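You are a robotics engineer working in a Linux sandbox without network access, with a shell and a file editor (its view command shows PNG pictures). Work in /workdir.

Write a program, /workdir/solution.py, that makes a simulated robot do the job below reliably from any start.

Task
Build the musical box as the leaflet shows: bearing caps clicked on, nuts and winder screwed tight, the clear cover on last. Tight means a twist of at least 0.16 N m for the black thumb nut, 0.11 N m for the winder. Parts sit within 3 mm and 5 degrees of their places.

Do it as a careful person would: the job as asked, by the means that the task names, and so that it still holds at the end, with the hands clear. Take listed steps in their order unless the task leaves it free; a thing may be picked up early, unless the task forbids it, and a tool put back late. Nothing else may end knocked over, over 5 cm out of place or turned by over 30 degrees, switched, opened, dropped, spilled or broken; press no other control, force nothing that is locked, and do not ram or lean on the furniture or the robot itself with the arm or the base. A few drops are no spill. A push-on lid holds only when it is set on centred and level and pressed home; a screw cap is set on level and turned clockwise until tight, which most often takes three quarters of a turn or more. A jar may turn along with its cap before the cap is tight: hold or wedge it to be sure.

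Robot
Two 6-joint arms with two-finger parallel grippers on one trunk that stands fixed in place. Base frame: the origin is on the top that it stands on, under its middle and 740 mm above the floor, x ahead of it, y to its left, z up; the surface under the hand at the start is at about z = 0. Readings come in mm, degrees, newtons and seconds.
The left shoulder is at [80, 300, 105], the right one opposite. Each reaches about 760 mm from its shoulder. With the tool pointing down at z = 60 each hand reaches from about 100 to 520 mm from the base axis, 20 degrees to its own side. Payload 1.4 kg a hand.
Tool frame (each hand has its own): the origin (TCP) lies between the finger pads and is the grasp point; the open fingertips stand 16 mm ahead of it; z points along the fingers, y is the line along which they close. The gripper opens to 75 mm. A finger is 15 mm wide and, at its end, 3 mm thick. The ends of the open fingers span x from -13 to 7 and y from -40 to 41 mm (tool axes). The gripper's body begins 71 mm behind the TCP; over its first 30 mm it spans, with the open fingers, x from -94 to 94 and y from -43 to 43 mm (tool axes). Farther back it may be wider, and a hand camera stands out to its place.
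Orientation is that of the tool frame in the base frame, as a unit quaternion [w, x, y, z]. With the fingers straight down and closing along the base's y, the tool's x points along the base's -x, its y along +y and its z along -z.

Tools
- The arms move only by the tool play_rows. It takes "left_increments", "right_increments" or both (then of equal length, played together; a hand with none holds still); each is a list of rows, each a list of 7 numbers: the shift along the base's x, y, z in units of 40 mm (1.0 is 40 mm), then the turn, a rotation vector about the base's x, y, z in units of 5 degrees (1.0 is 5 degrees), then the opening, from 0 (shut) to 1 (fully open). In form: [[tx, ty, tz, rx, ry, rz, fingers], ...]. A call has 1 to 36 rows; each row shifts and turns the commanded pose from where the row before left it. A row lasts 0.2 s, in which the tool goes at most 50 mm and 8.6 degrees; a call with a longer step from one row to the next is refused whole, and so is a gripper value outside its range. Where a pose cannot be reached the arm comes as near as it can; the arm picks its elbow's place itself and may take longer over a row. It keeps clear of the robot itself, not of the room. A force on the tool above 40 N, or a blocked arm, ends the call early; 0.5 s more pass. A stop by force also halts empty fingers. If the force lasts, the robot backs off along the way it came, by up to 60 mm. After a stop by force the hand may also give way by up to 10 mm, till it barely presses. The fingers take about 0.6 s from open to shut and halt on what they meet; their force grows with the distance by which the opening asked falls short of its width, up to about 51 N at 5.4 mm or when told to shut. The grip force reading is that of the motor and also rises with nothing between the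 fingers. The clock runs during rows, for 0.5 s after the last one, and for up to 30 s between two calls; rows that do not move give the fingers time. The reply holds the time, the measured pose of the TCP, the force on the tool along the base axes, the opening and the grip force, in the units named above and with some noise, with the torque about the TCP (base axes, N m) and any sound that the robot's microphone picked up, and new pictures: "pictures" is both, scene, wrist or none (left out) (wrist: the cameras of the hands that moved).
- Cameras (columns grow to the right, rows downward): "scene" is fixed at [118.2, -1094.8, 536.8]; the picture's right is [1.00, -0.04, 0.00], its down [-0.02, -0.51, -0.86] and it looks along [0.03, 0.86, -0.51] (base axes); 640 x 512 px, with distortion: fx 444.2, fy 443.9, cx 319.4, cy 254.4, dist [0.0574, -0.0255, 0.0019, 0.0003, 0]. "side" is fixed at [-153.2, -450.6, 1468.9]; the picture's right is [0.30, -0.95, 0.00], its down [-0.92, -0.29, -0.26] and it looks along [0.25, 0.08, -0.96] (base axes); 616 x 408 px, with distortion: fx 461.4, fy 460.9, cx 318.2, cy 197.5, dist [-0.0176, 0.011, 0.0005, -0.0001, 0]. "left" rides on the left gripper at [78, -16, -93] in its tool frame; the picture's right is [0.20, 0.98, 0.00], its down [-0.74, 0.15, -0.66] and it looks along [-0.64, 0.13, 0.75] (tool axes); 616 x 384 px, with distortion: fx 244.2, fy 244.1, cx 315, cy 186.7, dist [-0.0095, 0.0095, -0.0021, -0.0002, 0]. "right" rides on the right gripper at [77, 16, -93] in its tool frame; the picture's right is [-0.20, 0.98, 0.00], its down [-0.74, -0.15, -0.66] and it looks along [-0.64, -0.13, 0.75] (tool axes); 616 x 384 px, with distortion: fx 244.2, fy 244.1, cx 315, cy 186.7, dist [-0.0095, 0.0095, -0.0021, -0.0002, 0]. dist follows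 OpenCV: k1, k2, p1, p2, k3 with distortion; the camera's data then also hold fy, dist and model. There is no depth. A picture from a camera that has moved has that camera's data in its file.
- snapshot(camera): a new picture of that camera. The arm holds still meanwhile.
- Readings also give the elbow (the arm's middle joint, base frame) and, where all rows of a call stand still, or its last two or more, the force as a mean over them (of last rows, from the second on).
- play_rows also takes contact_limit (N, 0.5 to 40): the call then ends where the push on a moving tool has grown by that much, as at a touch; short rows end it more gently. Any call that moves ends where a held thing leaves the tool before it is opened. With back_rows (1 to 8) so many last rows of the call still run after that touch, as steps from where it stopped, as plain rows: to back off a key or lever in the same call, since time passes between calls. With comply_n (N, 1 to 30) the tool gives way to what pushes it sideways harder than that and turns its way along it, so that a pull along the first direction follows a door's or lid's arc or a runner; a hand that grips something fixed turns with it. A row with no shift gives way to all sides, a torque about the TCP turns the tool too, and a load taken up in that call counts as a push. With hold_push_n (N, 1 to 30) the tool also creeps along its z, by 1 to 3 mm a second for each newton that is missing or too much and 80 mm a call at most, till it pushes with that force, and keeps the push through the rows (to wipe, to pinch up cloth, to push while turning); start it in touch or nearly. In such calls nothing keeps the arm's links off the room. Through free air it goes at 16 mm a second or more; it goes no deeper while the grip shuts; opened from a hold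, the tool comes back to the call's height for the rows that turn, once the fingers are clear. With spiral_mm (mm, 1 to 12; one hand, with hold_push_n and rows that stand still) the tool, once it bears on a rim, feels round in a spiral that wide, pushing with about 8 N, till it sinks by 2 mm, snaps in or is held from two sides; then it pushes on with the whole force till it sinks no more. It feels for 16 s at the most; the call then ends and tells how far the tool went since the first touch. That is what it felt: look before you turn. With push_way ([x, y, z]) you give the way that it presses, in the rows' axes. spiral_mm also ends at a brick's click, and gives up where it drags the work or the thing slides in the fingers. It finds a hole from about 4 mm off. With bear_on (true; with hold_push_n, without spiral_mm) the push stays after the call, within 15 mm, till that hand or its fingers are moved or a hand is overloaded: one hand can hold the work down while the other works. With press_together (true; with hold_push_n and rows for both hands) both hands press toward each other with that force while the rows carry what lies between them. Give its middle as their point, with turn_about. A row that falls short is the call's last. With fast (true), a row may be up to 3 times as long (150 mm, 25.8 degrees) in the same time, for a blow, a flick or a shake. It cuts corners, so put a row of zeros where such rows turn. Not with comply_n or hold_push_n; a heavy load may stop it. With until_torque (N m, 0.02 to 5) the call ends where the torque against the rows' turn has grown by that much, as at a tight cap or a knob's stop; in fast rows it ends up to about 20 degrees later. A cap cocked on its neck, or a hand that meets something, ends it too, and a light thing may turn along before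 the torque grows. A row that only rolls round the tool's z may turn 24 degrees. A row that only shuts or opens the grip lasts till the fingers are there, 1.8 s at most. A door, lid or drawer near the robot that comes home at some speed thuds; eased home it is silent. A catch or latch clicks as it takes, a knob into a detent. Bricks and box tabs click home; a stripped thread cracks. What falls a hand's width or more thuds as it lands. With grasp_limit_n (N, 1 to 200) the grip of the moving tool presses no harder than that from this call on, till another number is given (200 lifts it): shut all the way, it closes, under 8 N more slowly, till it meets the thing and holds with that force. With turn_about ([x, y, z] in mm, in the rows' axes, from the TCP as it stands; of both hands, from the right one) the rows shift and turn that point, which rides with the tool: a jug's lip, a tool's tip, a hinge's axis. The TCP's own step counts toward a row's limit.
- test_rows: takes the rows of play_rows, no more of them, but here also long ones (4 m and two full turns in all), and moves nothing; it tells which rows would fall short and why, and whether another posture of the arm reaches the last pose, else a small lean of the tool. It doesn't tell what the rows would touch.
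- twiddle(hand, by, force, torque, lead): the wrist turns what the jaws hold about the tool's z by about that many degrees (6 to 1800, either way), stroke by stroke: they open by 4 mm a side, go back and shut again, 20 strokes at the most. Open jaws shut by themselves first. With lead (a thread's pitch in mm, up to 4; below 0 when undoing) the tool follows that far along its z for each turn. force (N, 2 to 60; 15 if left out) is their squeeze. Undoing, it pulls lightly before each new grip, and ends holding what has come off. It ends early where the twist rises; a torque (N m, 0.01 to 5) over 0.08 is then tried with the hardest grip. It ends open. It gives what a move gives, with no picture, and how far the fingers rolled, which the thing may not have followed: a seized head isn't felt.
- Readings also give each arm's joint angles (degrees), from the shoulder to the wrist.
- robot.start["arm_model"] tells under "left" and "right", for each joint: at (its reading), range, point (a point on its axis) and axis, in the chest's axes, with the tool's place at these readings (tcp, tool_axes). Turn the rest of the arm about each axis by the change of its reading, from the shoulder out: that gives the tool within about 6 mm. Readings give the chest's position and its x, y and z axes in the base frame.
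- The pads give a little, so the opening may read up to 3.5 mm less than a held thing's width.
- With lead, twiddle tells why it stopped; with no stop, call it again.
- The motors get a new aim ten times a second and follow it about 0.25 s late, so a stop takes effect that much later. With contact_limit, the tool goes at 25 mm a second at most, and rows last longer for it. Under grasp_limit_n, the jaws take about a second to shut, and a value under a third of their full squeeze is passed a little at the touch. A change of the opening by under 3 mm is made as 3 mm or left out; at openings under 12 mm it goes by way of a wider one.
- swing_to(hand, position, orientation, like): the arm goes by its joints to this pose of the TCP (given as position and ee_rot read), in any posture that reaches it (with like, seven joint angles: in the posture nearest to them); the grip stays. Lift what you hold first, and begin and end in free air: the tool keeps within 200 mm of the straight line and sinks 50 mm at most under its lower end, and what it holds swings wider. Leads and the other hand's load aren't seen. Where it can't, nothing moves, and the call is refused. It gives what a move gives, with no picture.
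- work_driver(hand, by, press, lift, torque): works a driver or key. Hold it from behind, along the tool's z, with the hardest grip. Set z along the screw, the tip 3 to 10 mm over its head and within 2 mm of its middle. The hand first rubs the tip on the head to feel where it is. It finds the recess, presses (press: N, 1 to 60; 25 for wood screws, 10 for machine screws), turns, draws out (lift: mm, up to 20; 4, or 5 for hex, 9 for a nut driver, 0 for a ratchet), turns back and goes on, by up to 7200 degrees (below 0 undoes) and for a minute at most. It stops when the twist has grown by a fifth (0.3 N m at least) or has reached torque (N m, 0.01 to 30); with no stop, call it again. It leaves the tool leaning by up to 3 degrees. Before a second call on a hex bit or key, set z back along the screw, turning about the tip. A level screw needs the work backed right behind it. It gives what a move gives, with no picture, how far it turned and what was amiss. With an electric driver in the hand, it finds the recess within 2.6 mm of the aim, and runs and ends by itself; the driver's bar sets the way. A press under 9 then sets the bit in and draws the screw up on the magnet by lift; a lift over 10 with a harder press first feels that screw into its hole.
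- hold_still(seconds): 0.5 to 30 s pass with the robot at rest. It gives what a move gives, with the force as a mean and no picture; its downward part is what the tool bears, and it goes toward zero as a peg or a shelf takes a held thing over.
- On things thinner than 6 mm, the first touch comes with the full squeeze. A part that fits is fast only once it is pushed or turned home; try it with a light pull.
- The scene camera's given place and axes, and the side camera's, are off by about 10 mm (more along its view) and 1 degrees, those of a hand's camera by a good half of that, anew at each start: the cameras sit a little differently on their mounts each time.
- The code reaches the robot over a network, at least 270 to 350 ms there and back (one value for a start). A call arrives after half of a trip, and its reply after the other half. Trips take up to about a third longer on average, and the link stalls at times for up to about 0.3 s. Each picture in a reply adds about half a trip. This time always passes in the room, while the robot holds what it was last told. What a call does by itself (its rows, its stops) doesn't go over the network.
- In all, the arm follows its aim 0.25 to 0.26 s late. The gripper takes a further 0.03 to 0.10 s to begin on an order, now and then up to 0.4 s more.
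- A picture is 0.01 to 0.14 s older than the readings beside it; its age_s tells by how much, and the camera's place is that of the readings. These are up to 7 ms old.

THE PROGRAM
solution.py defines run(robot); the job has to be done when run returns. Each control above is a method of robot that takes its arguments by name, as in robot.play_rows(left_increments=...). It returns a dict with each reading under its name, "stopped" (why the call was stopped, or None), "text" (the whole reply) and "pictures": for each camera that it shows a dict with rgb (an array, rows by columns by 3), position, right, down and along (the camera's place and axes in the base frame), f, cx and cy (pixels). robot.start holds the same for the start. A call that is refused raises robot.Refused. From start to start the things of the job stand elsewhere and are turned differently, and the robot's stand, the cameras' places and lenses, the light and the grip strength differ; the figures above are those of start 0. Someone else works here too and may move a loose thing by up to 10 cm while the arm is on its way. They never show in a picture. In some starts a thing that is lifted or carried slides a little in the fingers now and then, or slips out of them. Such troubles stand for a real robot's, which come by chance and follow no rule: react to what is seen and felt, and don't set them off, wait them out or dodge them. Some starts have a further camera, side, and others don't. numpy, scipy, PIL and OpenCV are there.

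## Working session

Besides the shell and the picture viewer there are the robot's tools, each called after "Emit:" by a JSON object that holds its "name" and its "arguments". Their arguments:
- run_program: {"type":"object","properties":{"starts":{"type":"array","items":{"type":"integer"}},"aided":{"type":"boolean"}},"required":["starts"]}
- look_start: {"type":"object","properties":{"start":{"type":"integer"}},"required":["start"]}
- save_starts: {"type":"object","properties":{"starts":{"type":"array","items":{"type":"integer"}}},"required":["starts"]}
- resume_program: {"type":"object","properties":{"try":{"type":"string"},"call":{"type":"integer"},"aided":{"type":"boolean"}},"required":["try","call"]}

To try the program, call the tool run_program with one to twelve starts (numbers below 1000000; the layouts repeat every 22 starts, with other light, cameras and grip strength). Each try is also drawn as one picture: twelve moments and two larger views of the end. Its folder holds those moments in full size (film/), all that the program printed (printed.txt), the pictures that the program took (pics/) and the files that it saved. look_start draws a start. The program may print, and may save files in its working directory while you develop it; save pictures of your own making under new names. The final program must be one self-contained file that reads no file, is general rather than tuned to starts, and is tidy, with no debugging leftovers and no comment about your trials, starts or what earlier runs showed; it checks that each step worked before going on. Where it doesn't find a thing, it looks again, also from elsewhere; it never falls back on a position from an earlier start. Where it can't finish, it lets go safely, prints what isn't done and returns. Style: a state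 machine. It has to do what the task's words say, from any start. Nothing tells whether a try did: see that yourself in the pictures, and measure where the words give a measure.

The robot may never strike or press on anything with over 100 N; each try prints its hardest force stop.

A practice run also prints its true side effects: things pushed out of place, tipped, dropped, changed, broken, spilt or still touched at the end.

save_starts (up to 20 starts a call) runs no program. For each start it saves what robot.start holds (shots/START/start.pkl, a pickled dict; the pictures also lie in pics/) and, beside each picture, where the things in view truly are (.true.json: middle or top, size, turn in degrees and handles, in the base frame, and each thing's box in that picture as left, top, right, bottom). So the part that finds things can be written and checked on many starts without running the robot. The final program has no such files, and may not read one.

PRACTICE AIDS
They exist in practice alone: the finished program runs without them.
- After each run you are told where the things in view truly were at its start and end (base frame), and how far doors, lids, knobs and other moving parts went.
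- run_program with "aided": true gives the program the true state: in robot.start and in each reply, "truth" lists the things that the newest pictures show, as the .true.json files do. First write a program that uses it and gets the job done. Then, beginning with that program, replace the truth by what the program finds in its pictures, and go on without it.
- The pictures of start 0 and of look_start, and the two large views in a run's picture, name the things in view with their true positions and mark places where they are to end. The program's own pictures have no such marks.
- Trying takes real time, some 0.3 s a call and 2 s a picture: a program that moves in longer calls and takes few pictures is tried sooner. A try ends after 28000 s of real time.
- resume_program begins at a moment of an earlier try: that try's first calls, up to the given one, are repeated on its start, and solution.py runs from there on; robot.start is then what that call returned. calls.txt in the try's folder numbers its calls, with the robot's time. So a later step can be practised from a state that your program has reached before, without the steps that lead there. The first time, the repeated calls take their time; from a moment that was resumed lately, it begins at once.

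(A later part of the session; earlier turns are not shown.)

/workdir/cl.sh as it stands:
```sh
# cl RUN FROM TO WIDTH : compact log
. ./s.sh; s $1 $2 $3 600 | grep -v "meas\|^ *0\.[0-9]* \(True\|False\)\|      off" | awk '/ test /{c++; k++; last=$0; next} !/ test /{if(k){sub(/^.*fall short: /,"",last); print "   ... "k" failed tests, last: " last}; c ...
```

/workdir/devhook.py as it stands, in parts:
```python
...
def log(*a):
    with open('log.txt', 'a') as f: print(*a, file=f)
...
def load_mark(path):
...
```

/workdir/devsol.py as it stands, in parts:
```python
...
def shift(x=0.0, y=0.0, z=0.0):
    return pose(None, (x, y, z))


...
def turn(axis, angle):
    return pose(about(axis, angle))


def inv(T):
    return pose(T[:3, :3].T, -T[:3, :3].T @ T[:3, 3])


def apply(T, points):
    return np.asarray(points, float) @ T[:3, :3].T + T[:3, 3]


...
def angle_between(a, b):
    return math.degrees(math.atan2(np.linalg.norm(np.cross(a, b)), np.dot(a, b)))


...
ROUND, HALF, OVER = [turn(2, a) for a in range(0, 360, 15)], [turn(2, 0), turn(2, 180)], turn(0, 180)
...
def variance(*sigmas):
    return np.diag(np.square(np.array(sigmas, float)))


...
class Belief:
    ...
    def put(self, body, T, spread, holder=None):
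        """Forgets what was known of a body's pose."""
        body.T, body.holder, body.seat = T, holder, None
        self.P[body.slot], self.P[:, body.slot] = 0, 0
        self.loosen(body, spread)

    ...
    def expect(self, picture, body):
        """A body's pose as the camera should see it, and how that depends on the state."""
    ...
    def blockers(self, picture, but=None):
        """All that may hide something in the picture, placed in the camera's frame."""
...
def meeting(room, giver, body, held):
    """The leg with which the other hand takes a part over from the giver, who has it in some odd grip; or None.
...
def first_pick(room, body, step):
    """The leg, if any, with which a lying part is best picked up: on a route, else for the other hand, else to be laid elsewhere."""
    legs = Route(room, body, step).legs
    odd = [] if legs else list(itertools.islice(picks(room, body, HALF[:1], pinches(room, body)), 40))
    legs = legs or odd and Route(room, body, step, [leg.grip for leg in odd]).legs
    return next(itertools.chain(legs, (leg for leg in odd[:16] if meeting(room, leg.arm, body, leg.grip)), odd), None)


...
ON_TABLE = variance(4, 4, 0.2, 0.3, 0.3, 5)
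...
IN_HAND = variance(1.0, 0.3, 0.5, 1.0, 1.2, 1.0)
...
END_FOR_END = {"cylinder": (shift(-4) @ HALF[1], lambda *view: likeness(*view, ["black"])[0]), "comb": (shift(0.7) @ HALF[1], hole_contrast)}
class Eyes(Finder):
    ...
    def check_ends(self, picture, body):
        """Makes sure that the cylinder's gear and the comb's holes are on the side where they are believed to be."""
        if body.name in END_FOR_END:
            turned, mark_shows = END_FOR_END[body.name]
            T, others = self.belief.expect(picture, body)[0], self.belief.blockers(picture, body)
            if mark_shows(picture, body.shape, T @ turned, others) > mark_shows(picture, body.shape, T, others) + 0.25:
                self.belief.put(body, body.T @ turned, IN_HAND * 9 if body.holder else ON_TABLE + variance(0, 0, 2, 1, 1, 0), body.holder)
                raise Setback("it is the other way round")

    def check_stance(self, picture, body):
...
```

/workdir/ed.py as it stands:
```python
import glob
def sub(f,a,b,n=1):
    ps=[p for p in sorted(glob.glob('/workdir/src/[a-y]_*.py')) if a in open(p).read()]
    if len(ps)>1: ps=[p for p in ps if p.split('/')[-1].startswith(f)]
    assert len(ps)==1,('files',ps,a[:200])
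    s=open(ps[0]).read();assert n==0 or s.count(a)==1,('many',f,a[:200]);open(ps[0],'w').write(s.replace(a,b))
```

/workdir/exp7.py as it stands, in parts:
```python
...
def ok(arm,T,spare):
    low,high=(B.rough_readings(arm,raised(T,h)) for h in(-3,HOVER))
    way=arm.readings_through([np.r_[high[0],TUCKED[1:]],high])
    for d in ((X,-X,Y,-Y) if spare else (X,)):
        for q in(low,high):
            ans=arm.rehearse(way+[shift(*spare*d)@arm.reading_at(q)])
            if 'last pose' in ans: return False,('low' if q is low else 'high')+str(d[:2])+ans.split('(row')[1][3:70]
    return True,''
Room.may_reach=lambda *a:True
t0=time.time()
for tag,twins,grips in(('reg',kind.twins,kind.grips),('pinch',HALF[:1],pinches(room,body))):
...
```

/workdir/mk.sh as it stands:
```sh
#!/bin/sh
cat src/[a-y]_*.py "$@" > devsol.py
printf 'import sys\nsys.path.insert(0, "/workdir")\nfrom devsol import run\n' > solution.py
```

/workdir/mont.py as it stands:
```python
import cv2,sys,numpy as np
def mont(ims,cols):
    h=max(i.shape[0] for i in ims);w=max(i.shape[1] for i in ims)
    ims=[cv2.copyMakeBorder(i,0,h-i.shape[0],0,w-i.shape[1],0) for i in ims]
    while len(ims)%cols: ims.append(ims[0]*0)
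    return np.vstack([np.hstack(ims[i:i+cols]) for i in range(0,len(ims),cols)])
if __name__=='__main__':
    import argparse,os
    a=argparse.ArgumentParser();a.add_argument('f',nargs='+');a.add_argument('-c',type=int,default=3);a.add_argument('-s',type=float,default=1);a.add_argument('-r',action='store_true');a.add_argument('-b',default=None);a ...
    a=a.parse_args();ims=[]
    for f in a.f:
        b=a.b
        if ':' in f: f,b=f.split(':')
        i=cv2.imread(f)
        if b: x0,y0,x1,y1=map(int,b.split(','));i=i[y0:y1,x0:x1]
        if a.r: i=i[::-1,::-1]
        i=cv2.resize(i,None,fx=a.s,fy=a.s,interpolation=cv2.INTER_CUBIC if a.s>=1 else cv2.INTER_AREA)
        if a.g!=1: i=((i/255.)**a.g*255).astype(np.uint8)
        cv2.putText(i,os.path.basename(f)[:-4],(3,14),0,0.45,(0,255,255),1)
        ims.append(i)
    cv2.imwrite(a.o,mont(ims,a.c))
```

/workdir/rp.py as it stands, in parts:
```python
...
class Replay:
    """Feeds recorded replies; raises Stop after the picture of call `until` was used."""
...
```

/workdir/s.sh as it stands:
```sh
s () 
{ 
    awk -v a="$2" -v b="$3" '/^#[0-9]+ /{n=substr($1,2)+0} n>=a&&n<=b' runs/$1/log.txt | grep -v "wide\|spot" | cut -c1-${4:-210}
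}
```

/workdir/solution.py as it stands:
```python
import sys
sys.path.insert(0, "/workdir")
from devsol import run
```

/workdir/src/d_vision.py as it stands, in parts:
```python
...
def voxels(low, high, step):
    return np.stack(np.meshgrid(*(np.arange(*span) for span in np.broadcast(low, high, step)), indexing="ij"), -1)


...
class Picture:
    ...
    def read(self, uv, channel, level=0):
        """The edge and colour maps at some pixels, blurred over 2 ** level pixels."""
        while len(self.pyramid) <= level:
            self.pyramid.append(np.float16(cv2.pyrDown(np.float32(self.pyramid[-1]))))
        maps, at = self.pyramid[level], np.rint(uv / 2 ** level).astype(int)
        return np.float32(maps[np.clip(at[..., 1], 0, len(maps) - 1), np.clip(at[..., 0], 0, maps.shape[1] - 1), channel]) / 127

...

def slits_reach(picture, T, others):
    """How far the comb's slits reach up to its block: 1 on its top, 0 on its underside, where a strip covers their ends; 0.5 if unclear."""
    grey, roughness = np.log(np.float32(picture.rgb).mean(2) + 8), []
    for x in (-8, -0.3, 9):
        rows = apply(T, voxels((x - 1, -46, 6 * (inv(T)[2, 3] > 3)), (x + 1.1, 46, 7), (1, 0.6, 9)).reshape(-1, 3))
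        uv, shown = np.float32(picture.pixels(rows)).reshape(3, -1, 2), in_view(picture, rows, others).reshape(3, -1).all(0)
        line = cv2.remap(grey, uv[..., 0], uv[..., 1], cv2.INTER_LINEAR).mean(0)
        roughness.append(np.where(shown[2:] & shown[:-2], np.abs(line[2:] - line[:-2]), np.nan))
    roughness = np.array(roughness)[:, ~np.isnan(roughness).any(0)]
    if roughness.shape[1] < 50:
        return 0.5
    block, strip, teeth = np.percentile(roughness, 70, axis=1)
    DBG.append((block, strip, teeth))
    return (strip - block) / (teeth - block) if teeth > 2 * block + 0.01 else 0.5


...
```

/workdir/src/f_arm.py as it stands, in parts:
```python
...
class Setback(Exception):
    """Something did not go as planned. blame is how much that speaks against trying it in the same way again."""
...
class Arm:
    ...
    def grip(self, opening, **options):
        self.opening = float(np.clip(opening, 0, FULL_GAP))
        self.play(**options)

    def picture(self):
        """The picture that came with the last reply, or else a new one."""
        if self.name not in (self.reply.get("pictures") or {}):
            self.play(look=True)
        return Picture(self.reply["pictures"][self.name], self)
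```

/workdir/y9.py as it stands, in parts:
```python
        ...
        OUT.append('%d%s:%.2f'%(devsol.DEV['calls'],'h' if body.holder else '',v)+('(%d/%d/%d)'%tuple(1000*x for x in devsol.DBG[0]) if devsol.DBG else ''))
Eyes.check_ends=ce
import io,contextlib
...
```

```bash
cd /workdir; cat > y6.py <<'E'
from ed import sub
sub('d','''def slits_reach(picture, T, others):
    """How far the comb's slits reach up to its block: 1 on its top, 0 on its underside, where a strip covers their ends; 0.5 if unclear."""
    grey, roughness = np.log(np.float32(picture.rgb).mean(2) + 8), []
    for x in (-8, -0.3, 9):
        rows = apply(T, voxels((x - 1, -46, 6 * (inv(T)[2, 3] > 3)), (x + 1.1, 46, 7), (1, 0.6, 9)).reshape(-1, 3))
''','''def shows_other_face(picture, T, others):
    """Whether the comb at T shows the camera its other face. On its top the slits reach up to the block; underneath a strip covers their ends."""
    grey, top, roughness = np.log(np.float32(picture.rgb).mean(2) + 8), inv(T)[2, 3] > 3, []
    for x in (-8, -0.3, 9):
        rows = apply(T, voxels((x - 1, -46, 6 * top), (x + 1.1, 46, 7), (1, 0.6, 9)).reshape(-1, 3))
''')
sub('d','''        return 0.5
    block, strip, teeth = np.percentile(roughness, 70, axis=1)
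    DBG.append((block, strip, teeth))
    return (strip - block) / (teeth - block) if teeth > 2 * block + 0.01 else 0.5
''','''        return False
    block, strip, teeth = np.percentile(roughness, 70, axis=1)
    return teeth > 2 * block + 0.01 and (strip - block < 0.25 * (teeth - block) if top else strip - block > 0.6 * (teeth - block))
''')
sub('i','''        """Makes sure that the cylinder's gear and the comb's holes are on the side where they are believed to be."""
        if body.name in END_FOR_END:
            turned, mark_shows = END_FOR_END[body.name]
            T, others = self.belief.expect(picture, body)[0], self.belief.blockers(picture, body)
            if mark_shows(picture, body.shape, T @ turned, others) > mark_shows(picture, body.shape, T, others) + 0.25:
                self.belief.put(body, body.T @ turned, IN_HAND * 9 if body.holder else ON_TABLE + variance(0, 0, 2, 1, 1, 0), body.holder)
                raise Setback("it is the other way round")
''','''        """Makes sure that the cylinder's gear, and the comb's holes and top, are on the side where they are believed to be."""
        if body.name in END_FOR_END:
            turned, mark_shows = END_FOR_END[body.name]
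            T, others = self.belief.expect(picture, body)[0], self.belief.blockers(picture, body)
            if mark_shows(picture, body.shape, T @ turned, others) > mark_shows(picture, body.shape, T, others) + 0.25:
                self.turn_round(body, turned)
            if body.name == "comb" and shows_other_face(picture, T, others):
                self.turn_round(body, shift(z=6) @ OVER)

    def turn_round(self, body, turned):
        self.belief.put(body, body.T @ turned, IN_HAND * 9 if body.holder else ON_TABLE + variance(0, 0, 2, 1, 1, 0), body.holder)
        raise Setback("it is the other way round")
''')
E
PYTHONPATH=/workdir python y6.py; sed -i 's/check_ends/check_sides/g' src/*.py devhook.py; ./mk.sh devhook.py; ls runs/046_start122/marks | sed -n 1,200p | tr '\n' ' ' | cut -c1-1500; grep -n "resume" devhook.py | head
```

```text
0000_survey.pkl 0026_calibrate.pkl 0044_grasp.pkl 0044_locate.pkl 0044_next_step.pkl 0044_plan.pkl 0050_insert.pkl 0050_plan.pkl 0061_grasp.pkl 0061_locate.pkl 0061_next_step.pkl 0061_plan.pkl 0061_verify.pkl 0073_plan.pkl 0073_set_down.pkl 0079_grasp.pkl 0079_plan.pkl 0089_insert.pkl 0089_plan.pkl 0100_verify.pkl 0102_locate.pkl 0102_next_step.pkl 0102_plan.pkl 0126_grasp.pkl 0137_plan.pkl 0161_set_down.pkl 0169_plan.pkl 0193_grasp.pkl 0205_plan.pkl 0213_set_down.pkl 0221_plan.pkl 0231_grasp.pkl 0238_insert.pkl 0238_plan.pkl 0249_locate.pkl 0249_next_step.pkl 0249_plan.pkl 0249_verify.pkl 0265_grasp.pkl 0273_plan.pkl 0289_set_down.pkl 0293_locate.pkl 0293_recover.pkl 0293_search.pkl 0303_plan.pkl 0319_grasp.pkl 0324_recover.pkl 0326_locate.pkl 0326_search.pkl 0336_plan.pkl 0352_grasp.pkl 0359_plan.pkl 0375_set_down.pkl 0382_plan.pkl 0393_grasp.pkl 0402_insert.pkl 0402_plan.pkl 0414_press.pkl 0422_verify.pkl 0428_press.pkl 0435_verify.pkl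 0441_press.pkl 0448_verify.pkl 0454_locate.pkl 0454_next_step.pkl 0454_plan.pkl 0470_grasp.pkl 0479_plan.pkl 0479_set_down.pkl 0487_grasp.pkl 0487_plan.pkl 0498_insert.pkl 0498_plan.pkl 0511_press.pkl 0519_verify.pkl 0523_locate.pkl 0523_next_step.pkl 0523_plan.pkl 0531_grasp.pkl 0542_plan.pkl 0550_set_down.pkl 0559_plan.pkl 0567_grasp.pkl 0580_insert.pkl 0580_plan.pkl 0590_screw.pkl 0622_grasp.pkl 0622_locate.pkl 0622_next_step.pkl 0622_plan.pkl 0622_verify.pkl 0631_insert.pkl 0631_plan.pkl 0644_screw.pkl 0678_locate.pkl 0678_next_step.pkl 
196:    if cfg.get('resume') and robot.start['t'] > 0:
197:        path = cfg['resume'][start]; job = load_mark('/workdir/runs/' + path); name = os.path.basename(path)[:-4]; DEV['calls'] = int(name[:4])
```

```bash
cd /workdir; sed -n 175,225p devhook.py; cat > y10.py <<'E'
exec(open('rp.py').read())
job=load_mark('runs/046_start122/marks/0303_plan.pkl');B=job.belief;c=job.part
for a in job.arms: a.robot=Replay('046_start122',303,303)
print(c.T[2,2],c.T[:3,3],c.shape is COMB)
T0=c.T.copy()
for yaw in (0,60,120,180,240,300):
    B.put(c,T0@turn(2,yaw)@shift(z=6)@OVER,ON_TABLE);t=time.time()
    leg=first_pick(job.room,c,job.step)
    m=meeting(job.room,leg.arm,c,leg.grip) if leg else None
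    print(yaw,leg and (leg.arm.name,leg.grip.width,apply(leg.grip.tool,PAD).round(1),round(angle_between((c.T@leg.grip.tool)[:3,2],-Z))),m and (m.arm.name,m.grip.fitting),round(time.time()-t,1))
E
OMP_NUM_THREADS=1 python y10.py
```

```text
            DEV['job'], DEV['state'] = self, name; t = time.process_time()
            log('== %s %s  [call %d, setbacks %d, cpu %.0f, rss %d]' % (name.upper(), self.steps[0].name if self.steps else '', DEV['calls'], self.progress.setbacks, t, resource.getrusage(0).ru_maxrss / 1024))
            if not DEV.get('mock'): mark(self, name)
            try: r = f(self)
            except Setback as e:
                log('!! SETBACK', e, '@', ' < '.join(x.name for x in traceback.extract_tb(e.__traceback__)[::-1] if x.name != 'g')); print('setback at call', DEV['calls'], name, self.steps[0].name if self.steps else '', e); raise
            except Exception as e:
                log('!! ERROR', traceback.format_exc()); print('ERROR at call', DEV['calls'], name, repr(e))
                if DEV.get('mock'): traceback.print_exc(); sys.exit()
                raise
            if name == 'plan' and self.leg is not None:
                l = self.leg; K = KINDS[self.part.name].grips
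                log('   leg', r.name, l.arm.name, K.index(l.grip) if l.grip in K else '*', 'last' if l.last else l.rest[:3, 3] if l.rest is not None else '', 'part at', self.belief.where(self.part)[:3, 3], 'cpu %.1f' % (time.process_time() - t))
            return r
        return g
    return make
for _s in State:
    if _s is not State.DONE: wrap_method(Job, _s.name.lower(), _state(_s.name.lower()))
def run(robot):
    cfg = json.load(open('/workdir/dev.json')); start = os.getcwd().split('start')[-1].split('_')[0]; rec = Recorder(robot)
    DEV['faults'] = cfg.get('faults', {}).get(start, []); DEV['moved'] = cfg.get('moved', {}).get(start, [])
    if cfg.get('resume') and robot.start['t'] > 0:
        path = cfg['resume'][start]; job = load_mark('/workdir/runs/' + path); name = os.path.basename(path)[:-4]; DEV['calls'] = int(name[:4])
        for a in job.arms: a.robot = rec; a.note(robot.start)
        exec(cfg.get('patch', ''), globals(), dict(job=job))
        return job.run(State[name[5:].upper()])
    os.makedirs('rec', exist_ok=True); pickle.dump(robot.start, open('rec/start.pkl', 'wb')); job = Job(rec)
    if cfg.get('script'): return exec(open('/workdir/' + cfg['script']).read(), {**globals(), 'job': job, 'robot': robot})
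    if start in cfg.get('subsets', {}): job.steps = [STEPS[i] for i in cfg['subsets'][start]]
    job.run()
0.9999999991674968 [ 348.15 -106.77    0.  ] True
0 ('left', 54.3, array([ 0.3, 32. , -1.9]), 15) ('right', True) 0.7
60 ('right', 54.3, array([ 0.3, 32. , -1. ]), 0) ('left', True) 0.8
120 ('right', 54.3, array([ 0.3, 32. , -1. ]), 0) ('left', True) 0.8
180 ('left', 54.3, array([  0.4, -32. ,  -1.9]), 15) ('right', True) 0.7
240 ('right', 54.3, array([  0.3, -32. ,  -1. ]), 0) ('left', True) 0.8
300 ('right', 54.3, array([  0.4, -32. ,  -1. ]), 0) ('left', True) 0.7
```

```bash
cd /workdir; grep -n "^30[2-4]\b\|^ *30[2-4] " runs/046_start122/calls.txt | cut -c1-120; . ./s.sh; s 046_start122 301 303 150 | grep "^#"; echo '{"resume":{"122":"046_start122/marks/0303_plan.pkl"},"patch":"job.steps=job.steps[:1]"}' > dev.json
```

```text
302:302 395.4 s test_rows
303:303 400.8 s play_rows
304:304 404.2 s test_rows
#301 t395 r n12 [-11.3 -25.1   0.2  21.9  -6.9  78.2] pictu=wrist -> p [373.5, -132.4, 98.4] F [0.9, 0.6, 0.5] M [-0.01, -0.02, 0.01] gap 0.0 46.2  
#303 t401 r n23 [  -8.8   42.9    1.1  -36.7    2.  -166.2] pictu=wrist -> p [364.3, -89.2, 99.4] F [0.3, -0.2, 0.3] M [-0.03, 0.02, 0.02] gap 0.0 46.
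```

Emit:
{"name": "resume_program", "arguments": {"try": "046_start122", "call": 303}}

```text
start 122: the program ran to its end; ended at 549 s after 106 calls; force stops 0; side effects: none; picture: runs/047_start122/film.png
truly, at the start (base frame, mm): pinned cylinder middle [216.0, -91.0, 20.0], turned -85.0 degrees; steel comb middle [421.0, -87.0, 17.0], turned -77.0 degrees; copper clamp bar middle [480.0, -73.0, 16.0], turned -77.0 degrees; spring barrel middle [108.0, -46.0, 11.0], turned 178.0 degrees; governor wheel middle [369.0, -187.0, 9.0], turned -28.0 degrees; air brake middle [96.0, -146.0, 12.0], turned -178.0 degrees; clear cover middle [442.0, 155.0, 50.0], turned -91.0 degrees; bearing cap middle [314.0, -105.0, 5.0], turned -178.0 degrees; bearing cap middle [320.0, -33.0, 5.0], turned 29.0 degrees; black thumb nut middle [349.0, -267.0, 7.0], turned 43.0 degrees; black thumb nut middle [416.0, -311.0, 7.0], turned -64.0 degrees; winder middle [161.0, -293.0, 6.0], turned -132.0 degrees; key block middle [412.0, 438.0, 29.0], turned -90.0 degrees; key block middle [255.0, 438.0, 29.0], turned -90.0 degrees; musical box base middle [275.0, 140.0, 37.0], turned -90.0 degrees; comb rest middle [440.0, -83.0, 7.0], turned -77.0 degrees
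truly, at the end (base frame, mm): pinned cylinder middle [297.0, 136.0, 58.0], turned -90.0 degrees; steel comb middle [254.0, 136.0, 56.0], turned -90.0 degrees; copper clamp bar middle [480.0, -73.0, 16.0], turned -77.0 degrees; spring barrel middle [108.0, -46.0, 11.0], turned 178.0 degrees; governor wheel middle [369.0, -187.0, 9.0], turned -28.0 degrees; air brake middle [96.0, -146.0, 12.0], turned -178.0 degrees; clear cover middle [442.0, 155.0, 50.0], turned -91.0 degrees; bearing cap middle [297.0, 202.0, 64.0], turned 90.0 degrees; bearing cap middle [297.0, 73.0, 64.0], turned -91.0 degrees; black thumb nut middle [349.0, -267.0, 7.0], turned 43.0 degrees; black thumb nut middle [416.0, -311.0, 7.0], turned -64.0 degrees; winder middle [161.0, -293.0, 6.0], turned -132.0 degrees; key block middle [255.0, 438.0, 29.0], turned -90.0 degrees; black piano key middle [190.0, 585.0, 15.0], turned -180.0 degrees; black piano key middle [232.0, 585.0, 15.0], turned -180.0 degrees; black piano key middle [274.0, 585.0, 15.0], turned -180.0 degrees
setback at call 321 grasp comb it is the other way round
Setback with the comb: it is the other way round.
The musical box is built.
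```

```bash
cd /workdir; bash cl.sh 047_start122 303 420 150 | grep -v "^ *insp" | head -60; ls runs/047_start122/film
```

```text
#321 t413 r n22 [-11. -12.1 -48.4 -1.3 20.9 165. ] -> p [352.3, -100.9, 52.3] F [1.8, 0.3, 0.3] gap 61.3 0.0 
!! SETBACK it is the other way round @ turn_round < check_sides < watch < take < grasp
#322 t416 r n5 [ 0.2 -0.2 30. 0. -0. -0. ] -> p [353.4, -101.2, 80.9] F [0.1, 0.0, -0.3] gap 61.3 0.1 
 leg GRASP left * part at [ 348.05 -106.81 5.98] cpu 0.6
#324 t422 r n20 [ -96.4 -451. 94.1 2. -1.5 -155.3] -> p [255.6, -552.9, 176.3] F [0.1, 0.7, -1.2] gap 61.3 0.1 
#327 t428 l n21 [ 168.7 -549.9 -115. 9.3 -15.8 -126.1] -> p [343.4, -89.8, 57.7] F [0.4, 0.1, -0.2] gap 61.0 0.0 
#328 t430 l n3 [ 1. -0. -20.9 1.5 0.1 0.5] -> p [344.6, -86.7, 37.5] F [0.5, -0.1, 0.6] gap 61.0 0.0 
#329 t431 l n2 [ 0.2 -3.1 -1.8 -0. -0.3 0.2] conta=15.0 -> p [344.6, -89.4, 35.2] F [-0.3, -1.1, 1.1] gap 61.0 0.1 
#330 t433 l n6 [ 0.3 -0.8 -16.4 -0. -0.2 0.2] conta=5.0 -> p [345.1, -89.4, 24.5] F [1.6, -1.0, 2.6] gap 61.0 0.0 STOP row 5 (left hand): the force on
 feel [307.01 -85.72 -1.5 ] 0
#331 t435 l n2 [-1.7 -2.5 0.5 0.2 -1.2 -0.6] conta=5.0 -> p [343.7, -91.8, 25.5] F [-0.7, 0.9, 2.6] gap 61.0 0.1 
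#332 t437 l n1 [0. 0. 0. 0. 0. 0.] -> p [344.2, -92.2, 25.3] F [-0.7, 2.0, 0.1] gap 53.5 60.2 
#333 t438 l n4 [-0.1 0.8 30. 0. -0. 0. ] -> p [343.1, -90.1, 52.2] F [-0.1, 0.5, -2.2] gap 53.5 60.1 
 leg HAND_OVER right 4 part at [ 346.74 -110.22 31.44] cpu 0.3
== HAND_OVER comb [call 333, setbacks 2, cpu 5, rss 181]
#335 t444 l n16 [-77.4 103.3 190.7 -82. 52.7 44.5] -> p [265.7, 12.9, 241.6] F [0.0, 0.2, -1.2] gap 53.5 59.8 
#337 t449 r n18 [ 24.6 487.7 57. 59.8 -64.1 59.3] -> p [280.1, -65.9, 231.5] F [0.3, 0.3, 0.1] gap 68.3 0.1 
#338 t451 r n7 [ 4.3 26.8 -0.7 1.3 0.2 1.1] conta=8.0 -> p [283.8, -38.1, 232.0] F [-0.4, -0.4, 0.4] gap 68.3 0.1 
#339 t453 r n2 [ 0.9 0.9 -0.9 0.2 0.1 -0.3] conta=15.0 -> p [285.2, -37.3, 231.1] F [0.7, -0.1, 0.4] gap 68.3 0.1 
#340 t455 r n6 [ 1.9 15.9 1.5 -0. 0.1 0.2] conta=5.0 -> p [286.7, -22.3, 233.4] F [-0.5, -0.5, 0.0] gap 68.3 0.1 
#341 t457 r n1 [0. 0. 0. 0. 0. 0.] -> p [287.1, -21.8, 233.0] F [0.4, -0.4, 0.1] gap 53.2 59.9 
#342 t458 l n2 [0. 0. 0. 0. 0. 0.] -> p [264.8, 12.5, 243.2] F [-0.1, 0.3, -0.1] gap 60.5 0.0 
#343 t460 l n4 [-2.9 44.8 2.5 0.6 -0.2 0. ] -> p [262.6, 55.1, 246.2] F [0.7, -0.4, -0.2] gap 60.5 0.1 
#345 t464 l n16 [-87.9 408.7 -76.2 57.3 52.5 63.9] -> p [178.1, 464.8, 171.4] F [-0.4, -0.8, -0.6] gap 60.5 0.0 
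#346 t465 r n1 [0. 0. 0. 0. 0. 0.] -> p [287.4, -21.8, 232.3] F [0.5, -1.1, 0.3] gap 53.2 60.2 
 leg SET_DOWN right * [84. 96. 0.] part at [287.85 -1.59 223.09] cpu 0.3
== SET_DOWN comb [call 362, setbacks 2, cpu 6, rss 182]
#365 t476 r n15 [-200.9 127.5 -184.3 -89. 16.7 17.9] -> p [87.9, 104.3, 49.5] F [-1.1, -2.1, 0.4] gap 53.2 60.4 
#366 t478 r n3 [ -1.6 1.8 -17.4 0. 0.6 -0.9] -> p [87.1, 106.8, 30.9] F [-0.6, -0.2, -0.8] gap 53.2 60.1 
#367 t480 r n7 [ -1. -0.6 -10.8 -0.1 0.2 -0.2] conta=4.0 -> p [85.2, 107.6, 25.6] F [-0.1, 0.2, 0.1] gap 53.2 60.1 STOP row 5 (right hand): the force 
#368 t482 r n2 [0. 0. 0. 0. 0. 0.] -> p [84.7, 108.1, 25.8] F [0.1, -0.3, -0.6] gap 64.3 0.0 
#369 t483 r n4 [ 0.3 -0.3 30.1 0. -0. -0. ] -> p [84.7, 107.9, 55.0] F [0.2, -0.4, -1.1] gap 64.3 0.1 
#372 t490 r n22 [ 172.3 -660.1 120. -1.4 -0.6 -40.6] -> p [257.3, -552.9, 177.7] F [-0.5, 0.2, -1.8] gap 64.3 0.0 
 leg GRASP left 4 last part at [83.15 97.53 -0. ] cpu 0.5
#384 t498 l n14 [ -89. -381.7 -120.5 0.9 -1.6 -63.5] -> p [89.4, 84.3, 52.4] F [-0.1, 0.6, -0.5] gap 68.3 0.0 
#385 t500 l n3 [ 1.1 -2.7 -20.2 -0.2 0.2 -0. ] -> p [91.0, 81.1, 31.5] F [-0.3, -0.5, 0.7] gap 68.3 0.0 
#386 t502 l n6 [ -0.4 -0. -17.7 -0.2 0.3 -0.2] conta=5.0 -> p [90.4, 81.2, 21.1] F [0.3, -0.6, 2.4] gap 68.3 0.0 STOP row 5 (left hand): the force on 
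 feel [ 94.58 132.18 0.32] 0
#387 t504 l n2 [-0. 0.2 0.2 0. -0.1 -0.1] conta=5.0 -> p [90.4, 81.1, 21.1] F [0.5, 0.2, 1.8] gap 68.3 0.1 
#388 t505 l n1 [0. 0. 0. 0. 0. 0.] -> p [90.4, 81.9, 21.1] F [0.5, 0.2, 0.6] gap 53.5 59.8 
#389 t507 l n4 [ 0.3 0.8 30.2 -0. -0. 0. ] -> p [90.8, 81.8, 51.0] F [0.3, 0.5, -2.4] gap 53.5 59.9 
 leg INSERT left * last part at [84.78 96.54 30.04] cpu 0.0
== INSERT comb [call 389, setbacks 2, cpu 9, rss 182]
#391 t511 l n13 [159.1 43.6 56.4 3.4 -5.7 -79.4] -> p [249.2, 123.7, 106.1] F [-0.5, 0.4, -1.3] gap 53.5 60.1 
#392 t513 l n2 [ 0.9 2.5 -0.2 0.5 0.2 0. ] conta=15.0 -> p [250.3, 126.1, 105.8] F [-1.3, 0.4, -1.7] gap 53.5 59.9 
#393 t514 l n3 [-0.2 -0.1 -8.9 -0.1 -0.3 0. ] conta=8.0 -> p [250.5, 126.9, 98.3] F [0.3, 0.4, -1.1] gap 53.5 59.6 
#394 t516 l n2 [-0.4 -0.9 -3.4 -0.2 -0.4 -0.1] conta=15.0 -> p [249.6, 126.4, 94.4] F [0.8, 0.4, -1.4] gap 53.5 59.9 
#395 t517 l n2 [ 0.5 -0.4 0.5 0.1 0.1 -0.2] conta=15.0 -> p [250.5, 125.5, 94.9] F [-0.2, 0.2, -2.5] gap 53.5 59.9 
#396 t519 l n2 [-0.4 0.5 -0. 0.1 0.1 -0.2] conta=15.0 -> p [250.9, 125.4, 95.3] F [-0.1, 0.0, -1.4] gap 53.5 59.8 
#397 t521 l n6 [-0.8 0.4 -8.5 0.1 -0.1 0.4] conta=6.0 -> p [249.7, 126.0, 86.4] F [0.2, -0.8, -1.2] gap 53.5 59.9 
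#398 t522 l n2 [0. 0. 0. 0. 0. 0.] -> p [249.2, 127.0, 86.9] F [-0.1, 0.1, 0.0] gap 60.5 0.2 
#399 t524 l n4 [-0. 0.7 30. 0. -0. 0. ] -> p [248.8, 128.3, 116.2] F [0.6, -0.6, -0.9] gap 60.5 0.0 
== PRESS comb [call 399, setbacks 2, cpu 9, rss 182]
#402 t528 l n12 [-21.3 -1.6 -9.3 -3.1 2.2 74.5] -> p [227.8, 127.5, 108.9] F [0.4, -0.5, 0.0] gap 13.5 0.0 
#403 t530 l n2 [ 0.2 -1.1 -8.6 -0.5 -0.2 0.4] -> p [228.2, 126.2, 99.8] F [-0.2, 0.2, 0.0] gap 13.5 0.1 
#404 t533 l n15 [ -0.1 -0.4 -27.9 -0.2 -0. 0. ] conta=5.0 -> p [228.4, 125.9, 77.1] F [-0.3, -0.4, 0.2] gap 13.5 0.1 STOP row 13 (left hand): the forc
#405 t541 l n36 [0. 0. 0. 0. 0. 0.] hold_=5 push_=[0, 0, -1] -> p [227.3, 124.7, 76.9] F [1.5, -0.6, 7.4] gap 13.5 0.1 
#406 t543 l n4 [-0.1 0.6 30.1 0. -0. 0. ] -> p [226.6, 126.4, 105.0] F [-0.5, 0.7, -0.8] gap 13.5 0.1 
== VERIFY comb [call 406, setbacks 2, cpu 10, rss 182]
 JUDGE NEXT_STEP [-0.32 0.67 0.62] misfit [0.74 0.62 1.49]
00_0s.png
01_26s.png
02_73s.png
03_92s.png
04_120s.png
05_152s.png
06_191s.png
07_239s.png
08_302s.png
09_357s.png
10_449s.png
11_549s.png
```

```bash
cd /workdir; echo '{}' > dev.json; ./mk.sh devhook.py; (OMP_NUM_THREADS=1 python mock.py 0 13 > v/o1.txt 2>&1 & OMP_NUM_THREADS=1 python mock.py 9 20 > v/o2.txt 2>&1; wait); cat v/o1.txt v/o2.txt | cut -c1-200; cat src/[a-y]_*.py > old/solution_048.py
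```

```text
The musical box is built.
0 calls 580 t 756 cpu 40 tight {350: -3, 367: -2, 374: -2, 466: -9, 542: -4, 558: -6} tests 293
The musical box is built.
13 calls 732 t 891 cpu 44 tight {310: -3, 347: -2, 354: -2, 521: -9, 677: -4, 707: -6} tests 377
The musical box is built.
9 calls 793 t 868 cpu 36 tight {366: -3, 439: -2, 447: -2, 670: -9, 742: -4, 767: -6} tests 439
The musical box is built.
20 calls 527 t 768 cpu 33 tight {298: -3, 317: -2, 326: -2, 419: -9, 488: -4, 505: -6} tests 233
```

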